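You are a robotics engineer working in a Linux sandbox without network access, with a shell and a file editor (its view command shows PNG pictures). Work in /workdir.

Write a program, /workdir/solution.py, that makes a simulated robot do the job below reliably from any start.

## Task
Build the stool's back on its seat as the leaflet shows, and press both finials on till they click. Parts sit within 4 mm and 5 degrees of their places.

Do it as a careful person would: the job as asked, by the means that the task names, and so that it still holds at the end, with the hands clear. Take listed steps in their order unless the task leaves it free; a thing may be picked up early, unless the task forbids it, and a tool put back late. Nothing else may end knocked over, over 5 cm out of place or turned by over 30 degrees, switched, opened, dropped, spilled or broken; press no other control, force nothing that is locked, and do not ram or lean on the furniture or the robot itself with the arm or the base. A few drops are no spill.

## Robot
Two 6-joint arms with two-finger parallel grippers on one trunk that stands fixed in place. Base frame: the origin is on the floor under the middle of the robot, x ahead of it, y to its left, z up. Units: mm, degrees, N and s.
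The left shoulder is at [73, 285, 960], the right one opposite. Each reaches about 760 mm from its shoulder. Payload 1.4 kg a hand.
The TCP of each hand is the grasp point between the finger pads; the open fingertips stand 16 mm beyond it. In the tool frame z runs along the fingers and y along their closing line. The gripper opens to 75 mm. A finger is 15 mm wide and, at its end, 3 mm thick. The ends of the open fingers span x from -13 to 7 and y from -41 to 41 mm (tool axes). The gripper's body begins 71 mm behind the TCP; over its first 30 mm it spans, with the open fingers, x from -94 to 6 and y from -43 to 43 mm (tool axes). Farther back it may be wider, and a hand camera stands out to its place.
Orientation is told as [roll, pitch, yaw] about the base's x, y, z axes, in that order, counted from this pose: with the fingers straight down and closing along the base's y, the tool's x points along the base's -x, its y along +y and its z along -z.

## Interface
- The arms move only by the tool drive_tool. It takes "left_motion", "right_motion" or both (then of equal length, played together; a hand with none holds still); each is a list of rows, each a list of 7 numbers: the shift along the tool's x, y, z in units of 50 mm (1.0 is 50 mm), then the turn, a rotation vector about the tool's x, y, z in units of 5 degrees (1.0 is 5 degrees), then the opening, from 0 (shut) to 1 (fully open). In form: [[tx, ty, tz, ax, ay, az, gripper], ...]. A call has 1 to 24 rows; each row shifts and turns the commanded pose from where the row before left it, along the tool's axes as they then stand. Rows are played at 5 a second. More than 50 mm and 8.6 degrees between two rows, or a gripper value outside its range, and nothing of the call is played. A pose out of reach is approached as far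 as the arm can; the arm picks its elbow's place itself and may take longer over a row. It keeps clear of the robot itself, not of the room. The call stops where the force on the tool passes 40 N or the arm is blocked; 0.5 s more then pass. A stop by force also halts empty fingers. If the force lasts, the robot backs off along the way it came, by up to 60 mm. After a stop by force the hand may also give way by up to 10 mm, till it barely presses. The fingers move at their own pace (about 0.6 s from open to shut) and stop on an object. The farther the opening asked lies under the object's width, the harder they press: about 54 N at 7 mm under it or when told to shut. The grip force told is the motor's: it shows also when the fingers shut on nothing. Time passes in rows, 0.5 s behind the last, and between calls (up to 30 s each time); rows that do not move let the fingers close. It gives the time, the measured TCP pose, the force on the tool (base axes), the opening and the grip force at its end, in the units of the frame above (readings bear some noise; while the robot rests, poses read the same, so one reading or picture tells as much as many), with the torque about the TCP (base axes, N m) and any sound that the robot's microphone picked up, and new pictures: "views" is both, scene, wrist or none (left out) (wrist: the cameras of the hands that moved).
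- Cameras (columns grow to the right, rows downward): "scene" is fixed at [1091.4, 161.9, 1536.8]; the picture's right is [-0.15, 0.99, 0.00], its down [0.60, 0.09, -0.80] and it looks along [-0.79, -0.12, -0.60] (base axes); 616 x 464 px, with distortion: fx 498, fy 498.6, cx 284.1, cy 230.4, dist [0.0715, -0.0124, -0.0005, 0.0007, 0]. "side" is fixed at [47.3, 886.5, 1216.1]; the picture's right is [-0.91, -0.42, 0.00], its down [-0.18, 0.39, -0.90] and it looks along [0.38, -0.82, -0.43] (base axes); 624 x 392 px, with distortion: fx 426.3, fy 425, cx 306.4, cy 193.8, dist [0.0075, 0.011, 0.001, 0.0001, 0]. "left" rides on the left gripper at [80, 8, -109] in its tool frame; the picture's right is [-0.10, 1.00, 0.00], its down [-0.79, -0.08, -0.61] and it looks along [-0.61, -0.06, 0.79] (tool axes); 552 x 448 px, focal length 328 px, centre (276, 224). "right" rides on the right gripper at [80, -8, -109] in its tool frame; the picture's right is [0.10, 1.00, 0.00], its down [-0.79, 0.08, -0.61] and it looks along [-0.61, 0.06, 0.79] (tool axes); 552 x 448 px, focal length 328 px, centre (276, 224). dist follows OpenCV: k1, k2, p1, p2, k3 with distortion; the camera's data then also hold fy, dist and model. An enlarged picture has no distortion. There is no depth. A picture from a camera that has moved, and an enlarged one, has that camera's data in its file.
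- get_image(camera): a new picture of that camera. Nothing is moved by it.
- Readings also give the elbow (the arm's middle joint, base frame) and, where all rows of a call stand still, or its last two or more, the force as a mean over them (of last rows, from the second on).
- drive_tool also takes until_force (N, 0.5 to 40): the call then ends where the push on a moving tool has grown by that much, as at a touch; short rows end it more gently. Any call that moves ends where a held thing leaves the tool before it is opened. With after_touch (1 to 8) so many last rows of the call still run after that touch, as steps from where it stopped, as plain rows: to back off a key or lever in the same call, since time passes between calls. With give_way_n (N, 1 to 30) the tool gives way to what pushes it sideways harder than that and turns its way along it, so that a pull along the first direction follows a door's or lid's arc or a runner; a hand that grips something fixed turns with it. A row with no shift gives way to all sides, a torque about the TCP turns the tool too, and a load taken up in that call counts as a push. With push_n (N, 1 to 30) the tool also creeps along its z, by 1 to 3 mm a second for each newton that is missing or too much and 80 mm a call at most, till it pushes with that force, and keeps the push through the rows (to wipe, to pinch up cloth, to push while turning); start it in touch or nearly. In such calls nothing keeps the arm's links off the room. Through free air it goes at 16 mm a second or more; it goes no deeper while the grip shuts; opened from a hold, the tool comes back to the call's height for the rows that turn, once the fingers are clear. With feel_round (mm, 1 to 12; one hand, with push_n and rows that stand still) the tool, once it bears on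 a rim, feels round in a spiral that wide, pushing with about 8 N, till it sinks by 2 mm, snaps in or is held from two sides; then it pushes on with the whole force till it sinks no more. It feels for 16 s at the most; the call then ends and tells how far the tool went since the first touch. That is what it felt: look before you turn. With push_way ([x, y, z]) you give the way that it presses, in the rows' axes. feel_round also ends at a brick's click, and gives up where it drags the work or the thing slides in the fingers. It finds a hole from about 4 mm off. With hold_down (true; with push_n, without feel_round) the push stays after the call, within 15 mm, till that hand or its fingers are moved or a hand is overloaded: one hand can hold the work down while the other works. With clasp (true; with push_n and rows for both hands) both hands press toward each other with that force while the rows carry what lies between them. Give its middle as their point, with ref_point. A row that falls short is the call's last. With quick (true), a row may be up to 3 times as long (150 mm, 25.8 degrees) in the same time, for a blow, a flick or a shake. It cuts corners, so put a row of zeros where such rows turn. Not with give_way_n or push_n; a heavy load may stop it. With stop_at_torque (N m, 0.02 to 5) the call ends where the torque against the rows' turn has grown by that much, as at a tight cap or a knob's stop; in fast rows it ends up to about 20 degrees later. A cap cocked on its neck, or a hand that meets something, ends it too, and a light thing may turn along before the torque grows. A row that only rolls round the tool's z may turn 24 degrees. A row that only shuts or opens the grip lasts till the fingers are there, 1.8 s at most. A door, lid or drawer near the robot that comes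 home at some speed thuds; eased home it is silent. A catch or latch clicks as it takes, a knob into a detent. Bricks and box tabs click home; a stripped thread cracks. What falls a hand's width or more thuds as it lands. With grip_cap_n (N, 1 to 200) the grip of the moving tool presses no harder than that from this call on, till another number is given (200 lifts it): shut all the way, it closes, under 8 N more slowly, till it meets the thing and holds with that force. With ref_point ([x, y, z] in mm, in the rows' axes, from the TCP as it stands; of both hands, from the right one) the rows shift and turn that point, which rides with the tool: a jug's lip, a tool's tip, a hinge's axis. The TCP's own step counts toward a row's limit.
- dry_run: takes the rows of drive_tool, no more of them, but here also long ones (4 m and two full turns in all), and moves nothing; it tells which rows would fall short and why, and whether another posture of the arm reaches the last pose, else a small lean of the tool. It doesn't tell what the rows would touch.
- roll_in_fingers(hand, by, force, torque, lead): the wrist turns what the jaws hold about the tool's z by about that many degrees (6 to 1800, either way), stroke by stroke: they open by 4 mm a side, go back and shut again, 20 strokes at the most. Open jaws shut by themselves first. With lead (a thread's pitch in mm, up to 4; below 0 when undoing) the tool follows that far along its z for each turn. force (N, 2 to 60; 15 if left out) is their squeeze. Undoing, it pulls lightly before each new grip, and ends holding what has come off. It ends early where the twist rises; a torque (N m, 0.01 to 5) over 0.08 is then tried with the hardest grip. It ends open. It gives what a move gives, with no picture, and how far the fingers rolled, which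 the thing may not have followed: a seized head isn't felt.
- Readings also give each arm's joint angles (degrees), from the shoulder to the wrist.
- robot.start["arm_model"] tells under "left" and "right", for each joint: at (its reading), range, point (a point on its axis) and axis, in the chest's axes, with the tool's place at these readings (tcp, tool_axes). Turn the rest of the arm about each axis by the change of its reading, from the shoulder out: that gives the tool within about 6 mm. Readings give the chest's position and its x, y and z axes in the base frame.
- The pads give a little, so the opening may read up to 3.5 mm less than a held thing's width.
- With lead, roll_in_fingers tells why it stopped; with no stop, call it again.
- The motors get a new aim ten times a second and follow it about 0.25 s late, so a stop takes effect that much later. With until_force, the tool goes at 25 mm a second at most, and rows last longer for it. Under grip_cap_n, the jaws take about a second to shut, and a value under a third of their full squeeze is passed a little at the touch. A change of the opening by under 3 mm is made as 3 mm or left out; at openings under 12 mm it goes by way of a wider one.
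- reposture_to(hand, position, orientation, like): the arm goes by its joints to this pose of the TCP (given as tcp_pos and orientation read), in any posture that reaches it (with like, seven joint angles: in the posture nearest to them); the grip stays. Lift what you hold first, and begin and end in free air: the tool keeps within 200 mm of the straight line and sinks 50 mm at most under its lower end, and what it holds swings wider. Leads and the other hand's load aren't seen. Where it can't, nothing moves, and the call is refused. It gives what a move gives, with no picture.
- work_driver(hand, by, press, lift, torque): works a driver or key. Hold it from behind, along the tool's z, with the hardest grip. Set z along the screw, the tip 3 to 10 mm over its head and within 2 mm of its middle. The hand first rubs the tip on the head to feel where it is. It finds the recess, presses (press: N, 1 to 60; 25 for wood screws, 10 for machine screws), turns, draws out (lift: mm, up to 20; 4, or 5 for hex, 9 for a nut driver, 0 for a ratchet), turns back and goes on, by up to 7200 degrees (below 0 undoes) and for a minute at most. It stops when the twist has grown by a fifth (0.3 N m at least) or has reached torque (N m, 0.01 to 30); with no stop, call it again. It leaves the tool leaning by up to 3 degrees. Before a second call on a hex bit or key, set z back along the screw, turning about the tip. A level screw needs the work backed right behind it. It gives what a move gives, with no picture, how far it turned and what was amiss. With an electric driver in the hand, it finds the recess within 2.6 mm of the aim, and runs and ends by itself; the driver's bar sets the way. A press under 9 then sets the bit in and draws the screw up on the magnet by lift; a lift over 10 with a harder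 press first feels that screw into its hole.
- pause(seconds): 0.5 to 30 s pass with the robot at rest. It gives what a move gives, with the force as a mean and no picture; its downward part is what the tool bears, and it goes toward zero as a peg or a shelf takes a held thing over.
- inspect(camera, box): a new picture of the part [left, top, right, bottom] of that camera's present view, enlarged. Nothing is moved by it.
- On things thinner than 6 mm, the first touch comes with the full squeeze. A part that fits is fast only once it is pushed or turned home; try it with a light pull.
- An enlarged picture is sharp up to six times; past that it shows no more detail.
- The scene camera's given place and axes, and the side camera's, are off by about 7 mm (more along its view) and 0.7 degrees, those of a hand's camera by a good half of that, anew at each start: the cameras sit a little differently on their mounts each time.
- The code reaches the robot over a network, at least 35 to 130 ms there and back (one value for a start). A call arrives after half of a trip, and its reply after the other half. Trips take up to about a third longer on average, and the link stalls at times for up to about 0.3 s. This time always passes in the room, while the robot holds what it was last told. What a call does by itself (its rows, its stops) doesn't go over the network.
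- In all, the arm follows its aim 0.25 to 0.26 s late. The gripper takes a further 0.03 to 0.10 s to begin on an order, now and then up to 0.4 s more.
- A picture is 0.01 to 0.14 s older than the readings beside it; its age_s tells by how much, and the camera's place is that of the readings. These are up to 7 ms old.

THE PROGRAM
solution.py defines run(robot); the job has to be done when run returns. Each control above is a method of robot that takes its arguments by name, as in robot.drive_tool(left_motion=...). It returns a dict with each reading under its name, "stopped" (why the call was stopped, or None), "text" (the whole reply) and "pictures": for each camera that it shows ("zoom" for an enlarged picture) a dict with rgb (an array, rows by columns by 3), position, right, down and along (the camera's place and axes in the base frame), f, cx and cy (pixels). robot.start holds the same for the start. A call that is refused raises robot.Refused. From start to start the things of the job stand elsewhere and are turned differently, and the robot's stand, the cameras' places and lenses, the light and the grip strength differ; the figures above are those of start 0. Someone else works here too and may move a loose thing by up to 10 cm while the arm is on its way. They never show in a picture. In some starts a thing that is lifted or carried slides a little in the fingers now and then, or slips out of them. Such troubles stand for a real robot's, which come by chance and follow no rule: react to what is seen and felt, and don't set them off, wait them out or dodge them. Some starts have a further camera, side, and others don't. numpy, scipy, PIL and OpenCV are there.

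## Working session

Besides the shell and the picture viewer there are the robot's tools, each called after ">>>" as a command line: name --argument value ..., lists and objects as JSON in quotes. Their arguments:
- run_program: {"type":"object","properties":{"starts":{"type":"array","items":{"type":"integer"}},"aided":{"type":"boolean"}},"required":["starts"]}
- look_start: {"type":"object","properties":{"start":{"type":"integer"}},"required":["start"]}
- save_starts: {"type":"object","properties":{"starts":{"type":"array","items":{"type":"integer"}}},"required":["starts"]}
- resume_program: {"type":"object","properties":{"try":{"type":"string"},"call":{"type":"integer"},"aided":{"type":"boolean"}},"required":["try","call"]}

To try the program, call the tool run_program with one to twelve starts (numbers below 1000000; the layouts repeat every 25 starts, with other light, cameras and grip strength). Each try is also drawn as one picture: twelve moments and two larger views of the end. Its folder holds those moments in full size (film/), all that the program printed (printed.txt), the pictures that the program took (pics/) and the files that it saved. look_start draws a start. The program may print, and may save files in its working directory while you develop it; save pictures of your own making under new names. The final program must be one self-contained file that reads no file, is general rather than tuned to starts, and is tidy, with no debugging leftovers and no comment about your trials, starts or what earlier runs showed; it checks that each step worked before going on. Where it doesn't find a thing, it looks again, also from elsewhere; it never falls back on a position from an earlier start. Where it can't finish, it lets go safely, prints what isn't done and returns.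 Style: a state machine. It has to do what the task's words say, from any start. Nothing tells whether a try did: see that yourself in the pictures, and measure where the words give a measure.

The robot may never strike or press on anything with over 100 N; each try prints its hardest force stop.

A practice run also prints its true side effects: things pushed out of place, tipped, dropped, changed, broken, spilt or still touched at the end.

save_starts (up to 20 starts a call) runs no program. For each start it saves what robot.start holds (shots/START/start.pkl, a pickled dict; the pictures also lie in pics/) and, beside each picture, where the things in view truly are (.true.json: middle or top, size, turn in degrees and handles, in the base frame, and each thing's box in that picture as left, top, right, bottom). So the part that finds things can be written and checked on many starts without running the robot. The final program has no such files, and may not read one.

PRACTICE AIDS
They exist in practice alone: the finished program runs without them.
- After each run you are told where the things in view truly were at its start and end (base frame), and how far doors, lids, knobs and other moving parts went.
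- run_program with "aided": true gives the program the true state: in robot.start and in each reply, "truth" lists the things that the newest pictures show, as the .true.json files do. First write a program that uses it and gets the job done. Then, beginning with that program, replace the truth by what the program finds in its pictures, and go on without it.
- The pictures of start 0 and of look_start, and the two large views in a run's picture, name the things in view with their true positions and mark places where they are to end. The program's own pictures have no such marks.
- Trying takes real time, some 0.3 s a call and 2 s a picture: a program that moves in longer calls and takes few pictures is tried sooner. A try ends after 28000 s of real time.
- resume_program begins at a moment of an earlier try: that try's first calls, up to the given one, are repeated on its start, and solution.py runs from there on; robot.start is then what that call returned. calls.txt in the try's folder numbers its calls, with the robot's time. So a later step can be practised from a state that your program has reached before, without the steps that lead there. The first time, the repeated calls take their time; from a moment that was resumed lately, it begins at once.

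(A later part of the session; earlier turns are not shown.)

>>> run_program --starts '[212,213,214,215,216,217,218,219,220,221,222,223]'

```text
start 212: the program ran to its end; ended at 1132 s after 501 calls; force stops 0; side effects: none; picture: runs/033_start212/film.png
truly, at the start (base frame, mm): back post middle [575.0, -440.0, 842.0], turned -90.0 degrees; spindle middle [505.0, -300.0, 827.0], turned -90.0 degrees; spindle middle [435.0, -370.0, 827.0], turned -90.0 degrees; spindle middle [505.0, -370.0, 827.0], turned -90.0 degrees; spindle middle [505.0, -440.0, 827.0], turned -90.0 degrees; spindle middle [575.0, -370.0, 827.0], turned -90.0 degrees; spindle middle [435.0, -300.0, 827.0], turned -90.0 degrees; back post middle [575.0, -300.0, 842.0], turned -90.0 degrees; back rail middle [452.0, 319.0, 756.0], turned -49.0 degrees; ball finial middle [302.0, -522.0, 754.0], turned -147.0 degrees; ball finial middle [684.0, -465.0, 754.0], turned 178.0 degrees; stool seat middle [458.0, -50.0, 754.0], turned -90.0 degrees
truly, at the end (base frame, mm): back post middle [499.0, -172.0, 845.0], turned -79.0 degrees; spindle middle [580.0, -28.0, 830.0], turned -25.0 degrees; spindle middle [565.0, 14.0, 830.0], turned 13.0 degrees; spindle middle [580.0, -72.0, 830.0], turned -32.0 degrees; spindle middle [565.0, -114.0, 830.0], turned -33.0 degrees; spindle middle [537.0, -149.0, 830.0], turned -65.0 degrees; spindle middle [537.0, 49.0, 830.0], turned -30.0 degrees; back post middle [500.0, 72.0, 845.0], turned -44.0 degrees; back rail middle [539.0, -50.0, 914.0], turned -90.0 degrees; ball finial middle [500.0, 73.0, 949.0], turned -73.0 degrees; ball finial middle [499.0, -172.0, 949.0], turned -171.0 degrees; stool seat middle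 [458.0, -50.0, 754.0], turned -90.0 degrees
the right finial does not go in | the right finial does not go in | END #501 t=1132 placed 11

start 213: the program ran to its end; ended at 1094 s after 494 calls; force stops 0; side effects: none; picture: runs/033_start213/film.png
truly, at the start (base frame, mm): back post middle [575.0, -290.0, 842.0], turned -90.0 degrees; spindle middle [505.0, -150.0, 827.0], turned -90.0 degrees; spindle middle [435.0, -220.0, 827.0], turned -90.0 degrees; spindle middle [505.0, -220.0, 827.0], turned -90.0 degrees; spindle middle [505.0, -290.0, 827.0], turned -90.0 degrees; spindle middle [575.0, -220.0, 827.0], turned -90.0 degrees; spindle middle [435.0, -150.0, 827.0], turned -90.0 degrees; back post middle [575.0, -150.0, 842.0], turned -90.0 degrees; back rail middle [449.0, 456.0, 756.0], turned 118.0 degrees; ball finial middle [336.0, -244.0, 754.0], turned -146.0 degrees; ball finial middle [290.0, -130.0, 754.0], turned -95.0 degrees; stool seat middle [458.0, 100.0, 754.0], turned -90.0 degrees
truly, at the end (base frame, mm): back post middle [500.0, -22.0, 845.0], turned -73.0 degrees; spindle middle [565.0, 36.0, 830.0], turned -65.0 degrees; spindle middle [580.0, 122.0, 830.0], turned -23.0 degrees; spindle middle [580.0, 77.0, 830.0], turned -38.0 degrees; spindle middle [565.0, 164.0, 830.0], turned -37.0 degrees; spindle middle [537.0, 1.0, 830.0], turned -66.0 degrees; spindle middle [537.0, 199.0, 830.0], turned -53.0 degrees; back post middle [500.0, 222.0, 845.0], turned -73.0 degrees; back rail middle [539.0, 100.0, 914.0], turned -90.0 degrees; ball finial middle [500.0, 222.0, 949.0], turned -109.0 degrees; ball finial middle [500.0, -22.0, 949.0], turned -155.0 degrees; stool seat middle [458.0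, 100.0, 754.0], turned -90.0 degrees
END #494 t=1094 placed 11

start 214: the program ran to its end; ended at 1236 s after 537 calls; force stops 0; side effects: none; picture: runs/033_start214/film.png
truly, at the start (base frame, mm): back post middle [575.0, -340.0, 842.0], turned -90.0 degrees; spindle middle [505.0, -200.0, 827.0], turned -90.0 degrees; spindle middle [435.0, -270.0, 827.0], turned -90.0 degrees; spindle middle [505.0, -270.0, 827.0], turned -90.0 degrees; spindle middle [505.0, -340.0, 827.0], turned -90.0 degrees; spindle middle [575.0, -270.0, 827.0], turned -90.0 degrees; spindle middle [435.0, -200.0, 827.0], turned -90.0 degrees; back post middle [575.0, -200.0, 842.0], turned -90.0 degrees; back rail middle [476.0, 375.0, 756.0], turned -143.0 degrees; ball finial middle [651.0, -44.0, 754.0], turned -7.0 degrees; ball finial middle [368.0, -159.0, 754.0], turned -56.0 degrees; stool seat middle [458.0, 50.0, 754.0], turned -90.0 degrees
truly, at the end (base frame, mm): back post middle [500.0, -72.0, 845.0], turned -90.0 degrees; spindle middle [565.0, -14.0, 830.0], turned -65.0 degrees; spindle middle [580.0, 72.0, 830.0], turned -11.0 degrees; spindle middle [580.0, 28.0, 830.0], turned -35.0 degrees; spindle middle [565.0, 114.0, 830.0], turned -36.0 degrees; spindle middle [537.0, -49.0, 830.0], turned -61.0 degrees; spindle middle [537.0, 149.0, 830.0], turned -57.0 degrees; back post middle [500.0, 173.0, 845.0], turned -92.0 degrees; back rail middle [539.0, 50.0, 914.0], turned -90.0 degrees; ball finial middle [500.0, 173.0, 949.0], turned 167.0 degrees; ball finial middle [500.0, -72.0, 949.0], turned -150.0 degrees; stool seat middle [458.0, 50.0, 754.0], turned -90.0 degrees
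the hand does not get to the finial | the hand does not get to the finial | the left finial does not go in | the left finial does not go in | END #537 t=1236 placed 11

start 215: the program ran to its end; ended at 1002 s after 454 calls; force stops 1, the hardest at 40 N; side effects: none; picture: runs/033_start215/film.png
truly, at the start (base frame, mm): back post middle [525.0, -440.0, 842.0], turned -90.0 degrees; spindle middle [455.0, -300.0, 827.0], turned -90.0 degrees; spindle middle [385.0, -370.0, 827.0], turned -90.0 degrees; spindle middle [455.0, -370.0, 827.0], turned -90.0 degrees; spindle middle [455.0, -440.0, 827.0], turned -90.0 degrees; spindle middle [525.0, -370.0, 827.0], turned -90.0 degrees; spindle middle [385.0, -300.0, 827.0], turned -90.0 degrees; back post middle [525.0, -300.0, 842.0], turned -90.0 degrees; back rail middle [418.0, 314.0, 756.0], turned -55.0 degrees; ball finial middle [623.0, -438.0, 754.0], turned -21.0 degrees; ball finial middle [299.0, -424.0, 754.0], turned 114.0 degrees; stool seat middle [408.0, -50.0, 754.0], turned -90.0 degrees
truly, at the end (base frame, mm): back post middle [450.0, -172.0, 845.0], turned -62.0 degrees; spindle middle [515.0, -114.0, 830.0], turned -52.0 degrees; spindle middle [487.0, 49.0, 830.0], turned -66.0 degrees; spindle middle [515.0, 14.0, 830.0], turned -1.0 degrees; spindle middle [530.0, -28.0, 830.0], turned 7.0 degrees; spindle middle [487.0, -149.0, 830.0], turned -66.0 degrees; spindle middle [530.0, -72.0, 830.0], turned -58.0 degrees; back post middle [450.0, 72.0, 845.0], turned -81.0 degrees; back rail middle [489.0, -50.0, 914.0], turned -90.0 degrees; ball finial middle [450.0, 72.0, 949.0], turned 134.0 degrees; ball finial middle [450.0, -172.0, 949.0],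 turned -120.0 degrees; stool seat middle [408.0, -50.0, 754.0], turned -90.0 degrees
the rail is not seen in front of the hand | STOPPED 382 stopped (right hand): the force on the tool passed its limit at 40 N (the readings are from after  | the hand does not get to the finial | SHORT 391 right row 5 (row 5: the arm can't take that pose from this posture; short by 5.0 mm and 1.0 degrees) | END #454 t=1002 placed 11

start 216: the program ran to its end; ended at 1021 s after 459 calls; force stops 0; side effects: none; picture: runs/033_start216/film.png
truly, at the start (base frame, mm): back post middle [525.0, -390.0, 842.0], turned -90.0 degrees; spindle middle [455.0, -250.0, 827.0], turned -90.0 degrees; spindle middle [385.0, -320.0, 827.0], turned -90.0 degrees; spindle middle [455.0, -320.0, 827.0], turned -90.0 degrees; spindle middle [455.0, -390.0, 827.0], turned -90.0 degrees; spindle middle [525.0, -320.0, 827.0], turned -90.0 degrees; spindle middle [385.0, -250.0, 827.0], turned -90.0 degrees; back post middle [525.0, -250.0, 842.0], turned -90.0 degrees; back rail middle [374.0, 322.0, 756.0], turned -143.0 degrees; ball finial middle [299.0, -260.0, 754.0], turned -123.0 degrees; ball finial middle [662.0, -382.0, 754.0], turned -111.0 degrees; stool seat middle [408.0, 0.0, 754.0], turned -90.0 degrees
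truly, at the end (base frame, mm): back post middle [449.0, -122.0, 845.0], turned -55.0 degrees; spindle middle [530.0, 22.0, 830.0], turned -16.0 degrees; spindle middle [530.0, -22.0, 830.0], turned -1.0 degrees; spindle middle [515.0, -64.0, 830.0], turned -43.0 degrees; spindle middle [487.0, 99.0, 830.0], turned -55.0 degrees; spindle middle [487.0, -99.0, 830.0], turned -59.0 degrees; spindle middle [515.0, 64.0, 830.0], turned 23.0 degrees; back post middle [450.0, 122.0, 845.0], turned -89.0 degrees; back rail middle [489.0, 0.0, 914.0], turned -90.0 degrees; ball finial middle [449.0, -123.0, 949.0], turned -99.0 degrees; ball finial middle [450.0, 123.0, 949.0], turned -77.0 degrees; leaflet middle [684.0, 405.0, 873.0], turned -91.0 degrees
the right finial does not go in | END #459 t=1021 placed 11

start 217: the program ran to its end; ended at 1278 s after 541 calls; force stops 0; side effects: none; picture: runs/033_start217/film.png
truly, at the start (base frame, mm): back post middle [525.0, -240.0, 842.0], turned -90.0 degrees; spindle middle [455.0, -100.0, 827.0], turned -90.0 degrees; spindle middle [385.0, -170.0, 827.0], turned -90.0 degrees; spindle middle [455.0, -170.0, 827.0], turned -90.0 degrees; spindle middle [455.0, -240.0, 827.0], turned -90.0 degrees; spindle middle [525.0, -170.0, 827.0], turned -90.0 degrees; spindle middle [385.0, -100.0, 827.0], turned -90.0 degrees; back post middle [525.0, -100.0, 842.0], turned -90.0 degrees; back rail middle [427.0, 506.0, 756.0], turned -138.0 degrees; ball finial middle [269.0, -166.0, 754.0], turned 6.0 degrees; ball finial middle [313.0, -287.0, 754.0], turned -172.0 degrees; stool seat middle [408.0, 150.0, 754.0], turned -90.0 degrees
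truly, at the end (base frame, mm): back post middle [451.0, 27.0, 845.0], turned -61.0 degrees; spindle middle [516.0, 86.0, 830.0], turned -76.0 degrees; spindle middle [531.0, 172.0, 830.0], turned -22.0 degrees; spindle middle [531.0, 128.0, 830.0], turned -51.0 degrees; spindle middle [516.0, 214.0, 830.0], turned -58.0 degrees; spindle middle [488.0, 51.0, 830.0], turned -60.0 degrees; spindle middle [488.0, 249.0, 830.0], turned -43.0 degrees; back post middle [450.0, 272.0, 845.0], turned -88.0 degrees; back rail middle [489.0, 150.0, 914.0], turned -90.0 degrees; ball finial middle [451.0, 27.0, 949.0], turned 93.0 degrees; ball finial middle [450.0, 272.0, 949.0], turned -65.0 degrees; stool seat middle [408.0, 150.0, 754.0], turned -90.0 degrees; leaflet middle [703.0, 428.0, 873.0], turned -86.0 degrees
the spindle 4 cannot be lined up | the finial is not where it was | END #541 t=1278 placed 11

start 218: the program ran to its end; ended at 1032 s after 449 calls; force stops 0; side effects: none; picture: runs/033_start218/film.png
truly, at the start (base frame, mm): back post middle [575.0, -340.0, 842.0], turned -90.0 degrees; spindle middle [505.0, -200.0, 827.0], turned -90.0 degrees; spindle middle [435.0, -270.0, 827.0], turned -90.0 degrees; spindle middle [505.0, -270.0, 827.0], turned -90.0 degrees; spindle middle [505.0, -340.0, 827.0], turned -90.0 degrees; spindle middle [575.0, -270.0, 827.0], turned -90.0 degrees; spindle middle [435.0, -200.0, 827.0], turned -90.0 degrees; back post middle [575.0, -200.0, 842.0], turned -90.0 degrees; back rail middle [495.0, 427.0, 756.0], turned -90.0 degrees; ball finial middle [327.0, -235.0, 754.0], turned -127.0 degrees; ball finial middle [722.0, -132.0, 754.0], turned 46.0 degrees; stool seat middle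 [458.0, 50.0, 754.0], turned -90.0 degrees
truly, at the end (base frame, mm): back post middle [500.0, 172.0, 845.0], turned -73.0 degrees; spindle middle [565.0, -14.0, 830.0], turned -60.0 degrees; spindle middle [580.0, 72.0, 830.0], turned -24.0 degrees; spindle middle [580.0, 28.0, 830.0], turned -33.0 degrees; spindle middle [565.0, 115.0, 830.0], turned -37.0 degrees; spindle middle [537.0, -49.0, 830.0], turned -67.0 degrees; spindle middle [537.0, 149.0, 830.0], turned -57.0 degrees; back post middle [500.0, -72.0, 845.0], turned -38.0 degrees; back rail middle [539.0, 50.0, 914.0], turned -90.0 degrees; ball finial middle [500.0, 172.0, 949.0], turned -86.0 degrees; ball finial middle [500.0, -73.0, 949.0], turned 109.0 degrees; stool seat middle [458.0, 50.0, 754.0], turned -90.0 degrees
the hand does not get to the finial | END #449 t=1032 placed 11

start 219: the program ran to its end; ended at 927 s after 423 calls; force stops 0; side effects: none; picture: runs/033_start219/film.png
truly, at the start (base frame, mm): back post middle [575.0, -340.0, 842.0], turned -90.0 degrees; spindle middle [505.0, -200.0, 827.0], turned -90.0 degrees; spindle middle [435.0, -270.0, 827.0], turned -90.0 degrees; spindle middle [505.0, -270.0, 827.0], turned -90.0 degrees; spindle middle [505.0, -340.0, 827.0], turned -90.0 degrees; spindle middle [575.0, -270.0, 827.0], turned -90.0 degrees; spindle middle [435.0, -200.0, 827.0], turned -90.0 degrees; back post middle [575.0, -200.0, 842.0], turned -90.0 degrees; back rail middle [458.0, 362.0, 756.0], turned -30.0 degrees; ball finial middle [732.0, -225.0, 754.0], turned 31.0 degrees; ball finial middle [297.0, -344.0, 754.0], turned 55.0 degrees; stool seat middle [458.0, 50.0, 754.0], turned -90.0 degrees
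truly, at the end (base frame, mm): back post middle [500.0, 172.0, 845.0], turned -74.0 degrees; spindle middle [565.0, -14.0, 830.0], turned -66.0 degrees; spindle middle [580.0, 72.0, 830.0], turned -23.0 degrees; spindle middle [580.0, 28.0, 830.0], turned -37.0 degrees; spindle middle [565.0, 114.0, 830.0], turned -38.0 degrees; spindle middle [537.0, -49.0, 830.0], turned -61.0 degrees; spindle middle [537.0, 149.0, 830.0], turned -56.0 degrees; back post middle [500.0, -72.0, 845.0], turned -69.0 degrees; back rail middle [539.0, 50.0, 914.0], turned -90.0 degrees; ball finial middle [500.0, -72.0, 949.0], turned 108.0 degrees; ball finial middle [500.0, 172.0, 949.0], turned 168.0 degrees; stool seat middle [457.0, 50.0, 754.0], turned -90.0 degrees
END #423 t=927 placed 11

start 220: the program ran to its end; ended at 1231 s after 509 calls; force stops 0; side effects: none; picture: runs/033_start220/film.png
truly, at the start (base frame, mm): back post middle [575.0, -290.0, 842.0], turned -90.0 degrees; spindle middle [505.0, -150.0, 827.0], turned -90.0 degrees; spindle middle [435.0, -220.0, 827.0], turned -90.0 degrees; spindle middle [505.0, -220.0, 827.0], turned -90.0 degrees; spindle middle [505.0, -290.0, 827.0], turned -90.0 degrees; spindle middle [575.0, -220.0, 827.0], turned -90.0 degrees; spindle middle [435.0, -150.0, 827.0], turned -90.0 degrees; back post middle [575.0, -150.0, 842.0], turned -90.0 degrees; back rail middle [436.0, 493.0, 756.0], turned 69.0 degrees; ball finial middle [736.0, -256.0, 754.0], turned 121.0 degrees; ball finial middle [366.0, -336.0, 754.0], turned -136.0 degrees; stool seat middle [458.0, 100.0, 754.0], turned -90.0 degrees
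truly, at the end (base frame, mm): back post middle [500.0, -22.0, 845.0], turned -75.0 degrees; spindle middle [565.0, 36.0, 830.0], turned -65.0 degrees; spindle middle [565.0, 164.0, 830.0], turned -39.0 degrees; spindle middle [580.0, 78.0, 830.0], turned -46.0 degrees; spindle middle [580.0, 122.0, 830.0], turned -59.0 degrees; spindle middle [537.0, 1.0, 830.0], turned -67.0 degrees; spindle middle [537.0, 199.0, 830.0], turned -45.0 degrees; back post middle [500.0, 222.0, 845.0], turned -80.0 degrees; back rail middle [539.0, 100.0, 914.0], turned -90.0 degrees; ball finial middle [575.0, 225.0, 758.0], turned 123.0 degrees; ball finial middle [500.0, 222.0, 949.0], turned -94.0 degrees; stool seat middle [458.0, 100.0, 754.0], turned -90.0 degrees
the finial was not gripped | the finial is not where it was | no way was found to move a finial | no way was found to move a finial | no way was found to move a finial | no way was found to move a finial | no way was found to move a finial | no way was found to move a finial | no way was found to move a finial | no way was found to move a finial | no way was found to move a finial | no way was found to move a finial | no way was found to move a finial | no way was found to move a finial | GIVE_UP #507 t=1214  | not done: right finial | END #509 t=1231 placed 10

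start 221: the program ran to its end; ended at 1141 s after 502 calls; force stops 0; side effects: none; picture: runs/033_start221/film.png
truly, at the start (base frame, mm): back post middle [525.0, -390.0, 842.0], turned -90.0 degrees; spindle middle [455.0, -250.0, 827.0], turned -90.0 degrees; spindle middle [385.0, -320.0, 827.0], turned -90.0 degrees; spindle middle [455.0, -320.0, 827.0], turned -90.0 degrees; spindle middle [455.0, -390.0, 827.0], turned -90.0 degrees; spindle middle [525.0, -320.0, 827.0], turned -90.0 degrees; spindle middle [385.0, -250.0, 827.0], turned -90.0 degrees; back post middle [525.0, -250.0, 842.0], turned -90.0 degrees; back rail middle [426.0, 331.0, 756.0], turned -61.0 degrees; ball finial middle [339.0, -284.0, 754.0], turned 133.0 degrees; ball finial middle [248.0, -264.0, 754.0], turned -105.0 degrees; stool seat middle [408.0, 0.0, 754.0], turned -90.0 degrees
truly, at the end (base frame, mm): back post middle [450.0, -122.0, 845.0], turned -57.0 degrees; spindle middle [487.0, -99.0, 830.0], turned -78.0 degrees; spindle middle [515.0, 64.0, 830.0], turned -23.0 degrees; spindle middle [530.0, 22.0, 830.0], turned -23.0 degrees; spindle middle [487.0, 99.0, 830.0], turned -44.0 degrees; spindle middle [530.0, -22.0, 830.0], turned -44.0 degrees; spindle middle [515.0, -64.0, 830.0], turned -97.0 degrees; back post middle [450.0, 122.0, 845.0], turned -90.0 degrees; back rail middle [489.0, 0.0, 914.0], turned -90.0 degrees; ball finial middle [450.0, 122.0, 949.0], turned -59.0 degrees; ball finial middle [450.0, -122.0, 949.0], turned 26.0 degrees
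the finial is not seen in front of the hand | the right finial does not go in | the right finial does not go in | END #502 t=1141 placed 11

start 222: the program ran to its end; ended at 1513 s after 628 calls; force stops 2, the hardest at 47 N; side effects: none; picture: runs/033_start222/film.png
truly, at the start (base frame, mm): back post middle [475.0, -440.0, 842.0], turned -90.0 degrees; spindle middle [405.0, -300.0, 827.0], turned -90.0 degrees; spindle middle [335.0, -370.0, 827.0], turned -90.0 degrees; spindle middle [405.0, -370.0, 827.0], turned -90.0 degrees; spindle middle [405.0, -440.0, 827.0], turned -90.0 degrees; spindle middle [475.0, -370.0, 827.0], turned -90.0 degrees; spindle middle [335.0, -300.0, 827.0], turned -90.0 degrees; back post middle [475.0, -300.0, 842.0], turned -90.0 degrees; back rail middle [424.0, 287.0, 756.0], turned 142.0 degrees; ball finial middle [236.0, -247.0, 754.0], turned 145.0 degrees; ball finial middle [307.0, -520.0, 754.0], turned 174.0 degrees; stool seat middle [358.0, -50.0, 754.0], turned -90.0 degrees
truly, at the end (base frame, mm): back post middle [400.0, -172.0, 845.0], turned -18.0 degrees; spindle middle [481.0, -27.0, 830.0], turned 0.0 degrees; spindle middle [480.0, -72.0, 830.0], turned 21.0 degrees; spindle middle [465.0, -114.0, 830.0], turned -27.0 degrees; spindle middle [438.0, 49.0, 830.0], turned -45.0 degrees; spindle middle [437.0, -149.0, 830.0], turned -58.0 degrees; spindle middle [466.0, 15.0, 830.0], turned 44.0 degrees; back post middle [400.0, 73.0, 845.0], turned -58.0 degrees; back rail middle [439.0, -50.0, 914.0], turned -90.0 degrees; ball finial middle [400.0, 73.0, 949.0], turned 93.0 degrees; ball finial middle [400.0, -172.0, 949.0], turned -143.0 degrees; stool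 seat middle [358.0, -50.0, 754.0], turned -90.0 degrees
the hand does not get to the finial | the hand does not get to the finial | the hand does not get to the finial | the hand does not get to the finial | the finial was not gripped | STOPPED 501 stopped in row 12 (right hand): the force on the tool passed its limit at 45 N (the readings are f | the right arm was stopped: stopped in row 12 (right hand): the force on the tool passed its limit at 45 N (the | the hand does not get to the finial | STOPPED 519 stopped in row 1 (right hand): the force on the tool passed its limit at 47 N (the readings are fr | the right arm was stopped: stopped in row 1 (right hand): the force on the tool passed its limit at 47 N (the  | the hand does not get to the finial | END #628 t=1513 placed 11

start 223: the program ran to its end; ended at 1050 s after 458 calls; force stops 0; side effects: none; picture: runs/033_start223/film.png
truly, at the start (base frame, mm): back post middle [625.0, -340.0, 842.0], turned -90.0 degrees; spindle middle [555.0, -200.0, 827.0], turned -90.0 degrees; spindle middle [485.0, -270.0, 827.0], turned -90.0 degrees; spindle middle [555.0, -270.0, 827.0], turned -90.0 degrees; spindle middle [555.0, -340.0, 827.0], turned -90.0 degrees; spindle middle [625.0, -270.0, 827.0], turned -90.0 degrees; spindle middle [485.0, -200.0, 827.0], turned -90.0 degrees; back post middle [625.0, -200.0, 842.0], turned -90.0 degrees; back rail middle [477.0, 438.0, 756.0], turned -35.0 degrees; ball finial middle [344.0, -372.0, 754.0], turned 163.0 degrees; ball finial middle [344.0, -157.0, 754.0], turned 122.0 degrees; stool seat middle [508.0, 50.0, 754.0], turned -90.0 degrees
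truly, at the end (base frame, mm): back post middle [550.0, 172.0, 845.0], turned -58.0 degrees; spindle middle [615.0, -14.0, 830.0], turned -65.0 degrees; spindle middle [587.0, 149.0, 830.0], turned -56.0 degrees; spindle middle [630.0, 72.0, 830.0], turned -59.0 degrees; spindle middle [630.0, 28.0, 830.0], turned -34.0 degrees; spindle middle [587.0, -49.0, 830.0], turned -70.0 degrees; spindle middle [615.0, 114.0, 830.0], turned -55.0 degrees; back post middle [549.0, -72.0, 845.0], turned -45.0 degrees; back rail middle [589.0, 50.0, 914.0], turned -90.0 degrees; ball finial middle [550.0, -72.0, 949.0], turned -166.0 degrees; ball finial middle [550.0, 172.0, 949.0], turned 8.0 degrees
the finial is not seen in front of the hand | END #458 t=1050 placed 11
```

```bash
cd /workdir; awk '/TAKE.*finial/{p=1} p' runs/033_start220/trace.txt | grep -v "fit group\|lean [0-9]* tcp" | cut -c1-170 | head -75
```

```text
TAKE #332 t=696 right finial no. 10 at [ 280.9 -368.2  -13. ] cost 118 tilt 55 head 27 -> (array([-55., -35.,  15.]), 79)
   fit finial #335 r [ 270.  -349.4  -18.4] moved [ 0.1  0.2 -1.2] lean 79.0@-59 yaw -59.3 q 0.92
   approach right 3 miss [-1.  -0.9 -3.3] bias [ 0.3 -1.   2.6 -1.1  0.6  0.3]
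the finial was not gripped
RECOVER #340 t=729 
LOOK #343 t=735 
   fit finial #349 r [ 243.8 -378.2  -28. ] moved [0. 0. 0.] lean 0.0@0 yaw 0.0 q 0.00
   fit finial #349 r [ 251.2 -393.6  -28. ] moved [0. 0. 0.] lean 0.0@0 yaw 0.0 q 0.00
the finial is not where it was
RECOVER #349 t=743 
SEARCH #350 t=756 
SEARCH #353 t=760 
SEARCH #356 t=764 
SEARCH #359 t=768 
SEARCH #362 t=772 
LOOK #365 t=776 
   fit finial #371 l [117.4 133.7  10.8] moved [-1.2  0.8  0. ] lean 79.0@-122 yaw -122.5 q 0.67
   fit finial #371 l [112.3 127.4  10.8] moved [0.3 3.4 0. ] lean 79.0@-122 yaw -122.4 q 0.58
LOOK #371 t=793 
   fit finial #377 r [-104.7 -457.   -17.2] moved [0.2 0.2 0. ] lean 79.0@46 yaw 46.6 q 0.94
   fit finial #377 r [-104.9 -457.2  -17.2] moved [ 0.  -0.8  0. ] lean 79.0@47 yaw 47.1 q 0.93
TAKE #377 t=818 right finial no. 11 at [ -89.9 -441.4  -13. ] cost 25 tilt -19 head 46 -> (array([ -92., -100.,   22.]), 0)
   fit finial #380 r [-106.5 -454.9  -17.9] moved [-1.8  2.2 -0.7] lean 79.0@46 yaw 46.6 q 0.92
   approach right 3 miss [-0.4 -1.  -1.4] bias [ 0.3 -0.3  0.   0.4  0.2  0.6]
SET_DOWN #386 t=855 
   release: off [ 2.5 -1.3  0.4] lean 0.8@-128 yaw 45.0 F [ 1.1  1.  -0.8] w 29.0
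LOOK #394 t=874 
   fit finial #402 l [ -86.4 -102.7    0. ] moved [-0.5 -1.4  0. ] lean 0.0@0 yaw 0.5 q 0.87
   fit finial #402 l [ -86.9 -106.6    0. ] moved [-0.1  0.1  0. ] lean 0.0@0 yaw 1.3 q 0.84
TAKE #402 t=888 left finial no. 11 at [ -86.4 -102.7   22. ] cost 6 tilt 20 head -44 -> left finial
   fit finial #405 l [ -88.4 -105.1    2. ] moved [-2.  -2.3  2. ] lean 0.0@0 yaw 0.5 q 0.82
   approach left 1 miss [-1.2  0.  -0.7] bias [ 0.1 -0.  -0.1 -0.   0.3  0. ]
LINE_UP #409 t=908 
   fit finial #415 lr [ 50.2 118.7 190.2] moved [ 1.  -2.7  0. ] lean 1.8@-5 yaw -7.1 q 0.89
   fit finial #415 lr [ 50.1 118.6 190.2] moved [ 0.9 -2.7  0. ] lean 1.9@-2 yaw -7.1 q 0.89
   approach left 1 miss [ 0.1  0.5 -1.3] bias [ 0.1  0.  -0.2  0.2  0.2 -0.1]
   fit finial #418 lr [ 49.2 125.4 178.7] moved [0.2 2.1 0. ] lean 1.3@169 yaw -7.1 q 0.84
   approach left 1 miss [0.2 0.3 0.6] bias [ 0.1  0.1 -0.3  0.2  0.1 -0.2]
   fit finial #421 lr [ 48.7 122.8 180.3] moved [-0.2 -0.  -0.3] lean 1.1@151 yaw -7.3 q 0.87
LOWER #421 t=927 
   sink: tcp off [0.8 0.  1. ] turn [-0.3 -0.2  0.1] F [1.4 0.1 5.2] w 28.1
PRESS #422 t=931 
  SOUND 424 heard snap
   release: off [ 0.2 -0.8  0.2] lean 0.6@98 yaw -7.4 F [0.2 0.1 0. ] w 28.1
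no way was found to move a finial
RECOVER #427 t=943 
LOOK #428 t=950 
   fit finial #436 l [105.4 161.5  10.8] moved [-0.9 -1.1  0. ] lean 79.0@-97 yaw -97.5 q 0.80
no way was found to move a finial
RECOVER #436 t=964 
LOOK #437 t=983 
   fit finial #443 l [116.1 121.9   6.3] moved [ 0.2 -0.1  0. ] lean 151.1@46 yaw -133.4 q 0.91
no way was found to move a finial
RECOVER #443 t=993 
LOOK #444 t=1002 
   fit finial #450 l [116.1 116.8   3. ] moved [-0.9 -0.7  0. ] lean 136.7@54 yaw -125.9 q 0.93
no way was found to move a finial
RECOVER #450 t=1012 
LOOK #451 t=1023 
   fit finial #457 l [118.3 115.9   3. ] moved [1.  0.2 0. ] lean 136.7@69 yaw -110.8 q 0.92
   fit finial #457 l [118.9 112.1   3. ] moved [ 0.  -0.4  0. ] lean 136.7@68 yaw -111.4 q 0.93
no way was found to move a finial
RECOVER #457 t=1031 
LOOK #458 t=1045 
   fit finial #465 l [111.6 118.4   6.3] moved [-1.9  0.1  0. ] lean 151.1@46 yaw -133.1 q 0.86
   fit finial #465 l [118.  118.8   6.3] moved [ 0.2 -0.3  0. ] lean 151.1@48 yaw -131.1 q 0.84
no way was found to move a finial
RECOVER #465 t=1061 
LOOK #466 t=1078 
   fit finial #472 l [124.9 104.8  -6.3] moved [-0.4 -1.6  0. ] lean 107.9@89 yaw -90.4 q 0.93
no way was found to move a finial
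RECOVER #472 t=1093 
LOOK #473 t=1106 
   fit finial #479 l [120.6 107.9  -1.3] moved [-0.4 -0.4  0. ] lean 122.3@82 yaw -97.4 q 0.93
no way was found to move a finial
```

```bash
cd /workdir && awk '/TAKE.*finial/{p=1} p' runs/033_start222/trace.txt | grep -v "fit group\|lean [0-9]* tcp" | cut -c1-170 | head -120
```

```text
TAKE #346 t=736 right finial no. 10 at [ -46.6 -477.6  -13. ] cost 25 tilt -18 head -4 -> (array([ -92., -100.,   22.]), 0)
   fit finial #349 r [ -71.2 -474.6  -15.5] moved [-3.   1.4  1.7] lean 79.0@-4 yaw -4.3 q 0.92
   approach right 1 miss [ 0.6 -0.2  0.5] bias [ 0.1  0.1 -0.1  0.2  0.1  0.1]
SET_DOWN #353 t=767 
   release: off [ 2.  -1.4 -2.5] lean 0.3@147 yaw 89.6 F [ 0.8 -0.5 -1. ] w 28.9
LOOK #361 t=787 
   fit finial #367 r [ -89.6 -103.2    0. ] moved [-1.5 -0.7  0. ] lean 0.0@0 yaw 0.5 q 0.94
   fit finial #367 r [ -90.6 -100.4    0. ] moved [ 0.  -1.2  0. ] lean 0.0@0 yaw -1.3 q 0.88
TAKE #367 t=799 right finial no. 10 at [ -89.6 -103.2   22. ] cost 3 tilt 15 head 60 -> right finial
   fit finial #370 r [ -89.7 -100.8   -0.9] moved [-0.1  2.5 -0.9] lean 0.0@0 yaw 0.5 q 0.83
   approach right 3 miss [-1.3 -0.6 -1.4] bias [ 0.2 -0.7 -0.1  0.1 -0.1 -0. ]
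LINE_UP #376 t=825 
   fit finial #382 rl [  44.3 -116.5  199. ] moved [-1.   3.3  0.2] lean 0.3@-79 yaw 15.9 q 0.76
   fit finial #382 rl [  44.2 -116.6  198.9] moved [-0.9  3.4  0.2] lean 0.5@21 yaw 15.9 q 0.77
   approach right 2 miss [ 0.4 -0.2  0.1] bias [-0.1 -0.3 -0.1  0.1 -0.1  0.1]
   fit finial #386 rl [  48.5 -124.4  179.8] moved [ 0.2 -1.  -0.3] lean 1.6@45 yaw 15.4 q 0.80
   approach right 1 miss [-0.  -0.3 -1.8] bias [-0.1 -0.2 -0.3  0.3 -0.1  0. ]
   fit finial #389 rl [  50.5 -124.4  177.7] moved [ 1.3 -1.4 -0.5] lean 2.3@-169 yaw 14.8 q 0.77
   approach right 2 miss [-0.  -0.5  0.2] bias [ 0.  -0.1 -0.4  0.4 -0.1  0. ]
   fit finial #393 rl [  46.6 -122.5  180.8] moved [-1.5  0.9  0.6] lean 0.8@13 yaw 14.9 q 0.78
   approach right 3 miss [-0.4  0.9  0.6] bias [-0.1 -0.1 -0.4  0.5  0.  -0. ]
   fit finial #398 rl [  47.7 -122.2  181.9] moved [-0.4 -0.5  1.3] lean 1.1@-136 yaw 15.0 q 0.58
   fit finial #398 rl [  47.  -122.4  183.4] moved [-2.8 -1.   2.7] lean 5.4@-162 yaw 15.0 q 0.54
LOWER #398 t=869 
   sink: tcp off [ 1.7 -0.2  2.4] turn [ 0.1 -0.3 -0.1] F [ 1.2 -0.1  6.2] w 28.5
PRESS #399 t=874 
  SOUND 402 heard snap
   release: off [ 0.6 -1.   2.3] lean 0.2@85 yaw 14.8 F [ 1.1 -0.3  0.5] w 28.5
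LOOK #405 t=886 
   fit finial #413 r [-133.2 -189.2  -17.2] moved [-0.6  0.4  0. ] lean 79.0@-35 yaw -35.2 q 0.93
   fit finial #413 r [-135.2 -188.7  -17.2] moved [-0.6 -0.5  0. ] lean 79.0@-35 yaw -35.4 q 0.92
TAKE #413 t=899 right finial no. 11 at [-115.5 -201.7  -13. ] cost 25 tilt -23 head -35 -> (array([ -92., -100.,   22.]), 0)
   fit finial #416 r [-136.5 -189.4  -16.7] moved [-3.3 -0.2  0.5] lean 79.0@-35 yaw -35.2 q 0.93
   approach right 3 miss [-0.7 -3.5  9.8] bias [ 1.1  1.8  1.5 -1.7 -0.7  1.2]
the hand does not get to the finial
RECOVER #420 t=927 
LOOK #423 t=934 
   fit finial #429 r [-132.8 -189.   -17.2] moved [-0.7  0.6  0. ] lean 79.0@-35 yaw -35.4 q 0.94
   fit finial #429 r [-135.7 -188.1  -17.2] moved [ 0.2 -0.7  0. ] lean 79.0@-35 yaw -35.8 q 0.94
TAKE #429 t=944 right finial no. 11 at [-118.2 -200.7  -13. ] cost 35 tilt -23 head -35 -> (array([ -92., -100.,   22.]), 0)
   fit finial #432 r [-136.7 -189.5  -16.8] moved [-0.9 -1.5  0.4] lean 79.0@-35 yaw -35.8 q 0.92
   approach right 3 miss [ 0.3 -1.7  9.6] bias [ 1.2  1.7  1.8 -2.   0.4  1.3]
the hand does not get to the finial
RECOVER #436 t=973 
LOOK #439 t=980 
   fit finial #445 r [-135.3 -189.6  -17.2] moved [-0.7  0.6  0. ] lean 79.0@-35 yaw -35.0 q 0.92
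   fit finial #445 r [-134.9 -189.6  -17.2] moved [-0.5  0.4  0. ] lean 79.0@-35 yaw -35.3 q 0.92
TAKE #445 t=988 right finial no. 11 at [-117.6 -202.   -13. ] cost 45 tilt -23 head -35 -> (array([ -92., -100.,   22.]), 0)
   fit finial #448 r [-136.7 -189.6  -16.8] moved [-1.4  0.   0.4] lean 79.0@-35 yaw -35.0 q 0.92
   approach right 3 miss [-1.7 -4.6  8.9] bias [ 1.2  1.6  1.9 -2.  -1.3  1.4]
the hand does not get to the finial
RECOVER #452 t=1016 
LOOK #455 t=1023 
   fit finial #461 r [-133.8 -189.4  -17.2] moved [-0.7 -0.1  0. ] lean 79.0@-34 yaw -34.5 q 0.93
   fit finial #461 r [-135.8 -188.7  -17.2] moved [-0.7 -0.6  0. ] lean 79.0@-35 yaw -35.4 q 0.92
TAKE #461 t=1031 right finial no. 11 at [-116.  -201.7  -13. ] cost 45 tilt -9 head -58 -> (array([-55.,  35.,  15.]), 79)
   fit finial #464 r [-135.3 -189.3  -16.9] moved [-1.5  0.1  0.3] lean 79.0@-34 yaw -34.5 q 0.93
   approach right 3 miss [-0.6 -1.4  6. ] bias [ 1.2  1.9  1.3 -2.   0.5  1.3]
the hand does not get to the finial
RECOVER #468 t=1060 
LOOK #471 t=1067 
   fit finial #477 r [-134.7 -189.4  -17.2] moved [0.  0.4 0. ] lean 79.0@-35 yaw -35.9 q 0.93
   fit finial #477 r [-135.3 -187.8  -17.2] moved [-0.1 -0.2  0. ] lean 79.0@-35 yaw -35.9 q 0.94
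TAKE #477 t=1076 right finial no. 11 at [-117.8 -200.4  -13. ] cost 49 tilt -9 head -83 -> (array([-55.,  35.,  15.]), 79)
   fit finial #480 r [-134.7 -189.4  -17.1] moved [ 0.6 -1.6  0.1] lean 79.0@-35 yaw -35.9 q 0.92
   approach right 3 miss [-0.7  0.4 -1.2] bias [ 0.4 -1.   0.1  0.3  0.1  0.5]
the finial was not gripped
RECOVER #485 t=1110 
LOOK #488 t=1116 
   fit finial #494 r [-138.4 -165.4  -17.2] moved [0. 1. 0.] lean 79.0@-46 yaw -46.5 q 0.92
   fit finial #494 r [-136.9 -164.5  -17.2] moved [-1.7  2.7  0. ] lean 79.0@-48 yaw -48.6 q 0.93
TAKE #494 t=1125 right finial no. 11 at [-122.6 -180.7  -13. ] cost 52 tilt -33 head -84 -> (array([-55., -35.,  15.]), 79)
   fit finial #497 r [-140.4 -165.6  -17.2] moved [-3.5 -1.1  0. ] lean 79.0@-48 yaw -48.6 q 0.93
STOPPED 501 stopped in row 12 (right hand): the force on the tool passed its limit at 45 N (the readings are from after the stop); the commanded pose is now the measured 
the right arm was stopped: stopped in row 12 (right hand): the force on the tool passed its limit at 45 N (the readings are from after the stop); the commanded pose is no
RECOVER #501 t=1160 
LOOK #504 t=1166 
   fit finial #510 r [-136.7 -164.6  -17.2] moved [-0.3  0.4  0. ] lean 79.0@-46 yaw -46.7 q 0.92
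   fit finial #510 r [-138.2 -164.1  -17.2] moved [-0.5 -0.3  0. ] lean 79.0@-48 yaw -48.4 q 0.93
TAKE #510 t=1176 right finial no. 11 at [-123.9 -180.3  -13. ] cost 52 tilt 36 head -267 -> (array([-55., -35.,  15.]), 79)
   fit finial #513 r [-138.3 -167.2  -16.5] moved [-0.1 -3.1  0.7] lean 79.0@-48 yaw -48.4 q 0.89
   approach right 3 miss [ 0.7 -4.6  2.7] bias [ 1.3  1.8  0.7 -1.9 -1.5 -1.2]
the hand does not get to the finial
RECOVER #517 t=1211 
STOPPED 519 stopped in row 1 (right hand): the force on the tool passed its limit at 47 N (the readings are from after the stop); the commanded pose is now the measured o
the right arm was stopped: stopped in row 1 (right hand): the force on the tool passed its limit at 47 N (the readings are from after the stop); the commanded pose is now
RECOVER #519 t=1214 
LOOK #522 t=1219 
   fit finial #528 r [-137.  -164.6  -17.2] moved [-0.5  0.2  0. ] lean 79.0@-46 yaw -47.0 q 0.92
   fit finial #528 r [-137.9 -164.1  -17.2] moved [-0.5 -0.5 -0. ] lean 79.0@-48 yaw -48.3 q 0.92
TAKE #528 t=1229 left finial no. 11 at [-123.5 -180.2  -13. ] cost 54 tilt 20 head -84 -> (array([-55., -35.,  15.]), 79)
   fit finial #533 l [-135.1 -168.4  -15.1] moved [ 2.8 -4.3  2.1] lean 79.0@-48 yaw -48.3 q 0.85
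   approach left 3 miss [ 3.7  9.5 13.6] bias [ 0.7  1.9  1.3 -5.8 -1.6 -0.3]
the hand does not get to the finial
RECOVER #537 t=1268 
LOOK #540 t=1274 
   fit finial #548 r [-135.9 -163.4  -17.2] moved [-0.4  0.6 -0. ] lean 79.0@-48 yaw -48.9 q 0.92
   fit finial #548 r [-136.6 -163.3  -17.2] moved [-0.6  0.2  0. ] lean 79.0@-49 yaw -49.7 q 0.93
TAKE #548 t=1292 right finial no. 11 at [-122.6 -179.8  -13. ] cost 57 tilt -7 head 67 -> (array([-55., -35.,  15.]), 79)
   fit finial #551 r [-136.3 -163.4  -16.2] moved [ 0.3 -0.1  1. ] lean 79.0@-49 yaw -49.7 q 0.92
   approach right 3 miss [-0.8 -2.9  1.1] bias [-0.1 -0.2  0.  -0.6 -1.6 -0.3]
SET_DOWN #557 t=1331 
   release: off [-5.2  7.2  1.6] lean 79.9@-118 yaw -127.1 F [0.8 0.2 2.8] w 39.0
LOOK #565 t=1350 
   fit finial #571 r [-49.  -12.1  10.8] moved [-0.1 -0.9  0. ] lean 79.0@-115 yaw -115.9 q 0.92
   fit finial #571 r [-50.4 -11.8  10.8] moved [-0.2 -1.7  0. ] lean 79.0@-115 yaw -115.4 q 0.82
TAKE #571 t=1357 right finial no. 11 at [-58.5 -31.5  15. ] cost 24 tilt 44 head 64 -> (array([ -92., -100.,   22.]), 0)
   fit finial #574 r [-49.7 -11.6  10.9] moved [-0.7  0.5  0.1] lean 79.0@-115 yaw -115.9 q 0.93
   approach right 2 miss [-0.4 -0.1 -1.7] bias [ 0.1 -0.9 -0.1  0.9  0.1 -0.2]
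SET_DOWN #579 t=1392 
   release: off [-1.5  1.4  3.4] lean 0.2@-64 yaw 90.2 F [ 0.7 -0.6  0.3] w 28.9
LOOK #586 t=1409 
   fit finial #592 r [-92.5 -98.1   0. ] moved [-1.3 -1.2  0. ] lean 0.0@0 yaw 0.6 q 0.94
   fit finial #592 r [-93.5 -98.    0. ] moved [-0.6 -1.   0. ] lean 0.0@0 yaw 0.3 q 0.85
TAKE #592 t=1419 left finial no. 11 at [-92.5 -98.1  22. ] cost 5 tilt 20 head -59 -> left finial
   fit finial #597 l [ -93.3 -102.5    1.7] moved [-0.9 -4.4  1.7] lean 0.0@0 yaw 0.6 q 0.81
   approach left 3 miss [ 2.7 -1.7  0.2] bias [ 0.6 -0.1  0.2 -0.1 -0.1  0.1]
LINE_UP #603 t=1455 
   fit finial #609 lr [ 48.9 117.3 196.3] moved [-2.6 -1.8  0.5] lean 1.0@-73 yaw -29.4 q 0.84
   fit finial #609 lr [ 48.7 117.4 196.3] moved [-2.1 -2.   0.5] lean 2.7@-45 yaw -29.4 q 0.82
```

```bash
cd /workdir && grep -h "boxes" runs/033_start222/trace.txt runs/033_start215/trace.txt runs/033_start214/trace.txt runs/033_start218/trace.txt runs/033_start220/trace.txt| cut -c1-250; for s in 214 215 218; do echo == $s; grep -B6 "does not get to" runs/033_start$s/trace.txt | grep "TAKE\|approach\|STOP\|fit finial.* [rl] .*moved.*q" | cut -c1-150; done; echo; grep -B14 "cannot be lined" runs/033_start217/trace.txt | cut -c1-130
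```

```text
  boxes [('block 0', -44.0, -420.0, 147.0, -230.0)]
  boxes [('block 0', -45.0, -418.0, 145.0, -226.0)]
  boxes [('block 0', -45.0, -418.0, 145.0, -227.0), ('block 1', -98.0, -196.0, -32.0, -169.0), ('block 2', -77.0, 167.0, -32.0, 191.0)]
  boxes [('block 0', -46.0, -418.0, 146.0, -226.0), ('block 1', 277.0, 155.0, 349.0, 245.0), ('block 2', -95.0, -178.0, -32.0, -169.0), ('block 3', 319.0, 218.0, 349.0, 236.0)]
  boxes [('block 0', -45.0, -421.0, 147.0, -229.0), ('block 1', -110.0, -190.0, -32.0, -166.0)]
== 214
   fit finial #70 r [218.7 -99.3 -17.2] moved [-0.8 -0.8  0. ] lean 79.0@172 yaw 172.4 q 0.82
   fit finial #70 r [219.4 -99.2 -17.2] moved [-0.2 -1.8  0. ] lean 79.0@170 yaw 170.9 q 0.89
TAKE #70 t=135 right finial no. 10 at [198.1 -95.8 -13. ] cost 40 tilt 41 head -23 -> (array([ -92., -100.,   22.]), 0)
   fit finial #73 r [ 223.6 -101.   -17.8] moved [ 4.2 -1.8 -0.6] lean 79.0@170 yaw 170.9 q 0.93
   approach right 3 miss [-0.6  2.5  3.9] bias [-0.5  0.9 -0.4 -0.4  0.3 -0.1]
   fit finial #87 r [ 220.6 -100.4  -17.2] moved [-0.4 -0.8  0. ] lean 79.0@172 yaw 172.3 q 0.84
   fit finial #87 r [216.2 -96.1 -17.2] moved [ 0.4 -1.4  0. ] lean 79.0@171 yaw 171.3 q 0.92
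TAKE #87 t=199 right finial no. 10 at [194.8 -92.9 -13. ] cost 49 tilt 41 head -23 -> (array([ -92., -100.,   22.]), 0)
   fit finial #91 r [ 222.9 -100.6  -18.1] moved [ 6.7 -4.5 -0.9] lean 79.0@171 yaw 171.3 q 0.93
   approach right 3 miss [-0.3  2.6  4.2] bias [-0.4  1.3 -1.1  0.   0.4 -0. ]
== 215
   fit finial #380 r [ 233.8 -401.1  -17.2] moved [-0. -0.  0.] lean 79.0@163 yaw 163.3 q 0.83
   fit finial #380 r [ 248.2 -404.   -17.2] moved [-0.1 -0.4  0. ] lean 79.0@162 yaw 162.1 q 0.86
TAKE #380 t=810 right finial no. 11 at [ 227.6 -397.4  -13. ] cost 26 tilt 38 head -17 -> (array([ -92., -100.,   22.]), 0)
STOPPED 382 stopped (right hand): the force on the tool passed its limit at 40 N (the readings are from after the stop); the commanded pose is now the
   fit finial #383 r [ 263.7 -411.2  -10.1] moved [15.6 -7.2  7.1] lean 79.0@162 yaw 162.1 q 0.92
   approach right 3 miss [-21.3   0.1  -6.5] bias [ 0.8  2.7 -2.8 -3.  -1.2  1.8]
== 218
   fit finial #372 r [ 283.2 -173.8  -17.2] moved [-0.9  0.  -0. ] lean 79.0@-132 yaw -132.6 q 0.86
   fit finial #372 r [ 282.3 -174.4  -17.2] moved [ 1.   0.3 -0. ] lean 79.0@-132 yaw -132.8 q 0.95
TAKE #372 t=832 right finial no. 11 at [ 267.7 -190.2  -13. ] cost 36 tilt 49 head 49 -> (array([ -92., -100.,   22.]), 0)
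   fit finial #375 r [ 282.4 -172.5  -16.3] moved [0.  1.9 0.9] lean 79.0@-132 yaw -132.8 q 0.93
   approach right 3 miss [-4.4 -2.1 -1. ] bias [ 0.2  3.3 -5.2  2.9 -0.1 -0.4]

   fit spindle #136 rl [127.7  20.2   9.1] moved [-1.8 -1.9  1.8] lean 0.4@50 yaw 75.1 q 0.92
   approach right 3 miss [-0.4 -1.2 -4.7] bias [-0.  -1.2  1.5 -1.   0.1  0. ]
   tie r px [287.  43.] by [-2.8 -0.5 -2.1] total [ 0.2 -0.7  3.4]
   tie l px [279.  78.] by [ 0.3 -0.1  0.6] total [-0.   0.5  0. ]
   fit spindle #141 rl [127.2  21.    2.1] moved [-2.1  0.1  0.8] lean 0.4@44 yaw 75.2 q 0.90
   approach right 3 miss [0.4 1.2 1.7] bias [-0.1 -0.6  1.6 -1.  -0.   0.1]
   tie r px [288.  34.] by [ 2.6 -0.3  0.4] total [ 2.8 -0.9  3.8]
   tie l px [278.  73.] by [-0.3 -0.6 -0.7] total [-0.3 -0.1 -0.7]
   fit spindle #146 rl [133.2  23.7   6.4] moved [ 2.5 -0.4 -1.3] lean 0.7@-138 yaw 75.3 q 0.93
   approach right 3 miss [-0.1  1.1 -7.8] bias [-0.  -1.3  1.   0.3 -0.  -0.2]
   tie r px [292.  55.] by [-3.9  0.7 -0.1] total [-1.1 -0.3  3.7]
   tie l px [279.  77.] by [-1.7  6.8 -2.6] total [-2.1  6.7 -3.2]
   fit spindle #151 rl [130.   29.8  -4.1] moved [-0.   5.7 -2.3] lean 0.7@-101 yaw 75.0 q 0.86
   approach right 3 miss [1.8 1.7 9.7] bias [-0.1 -0.8  1.4 -0.7 -0.2 -0.2]
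the spindle 4 cannot be lined up
```

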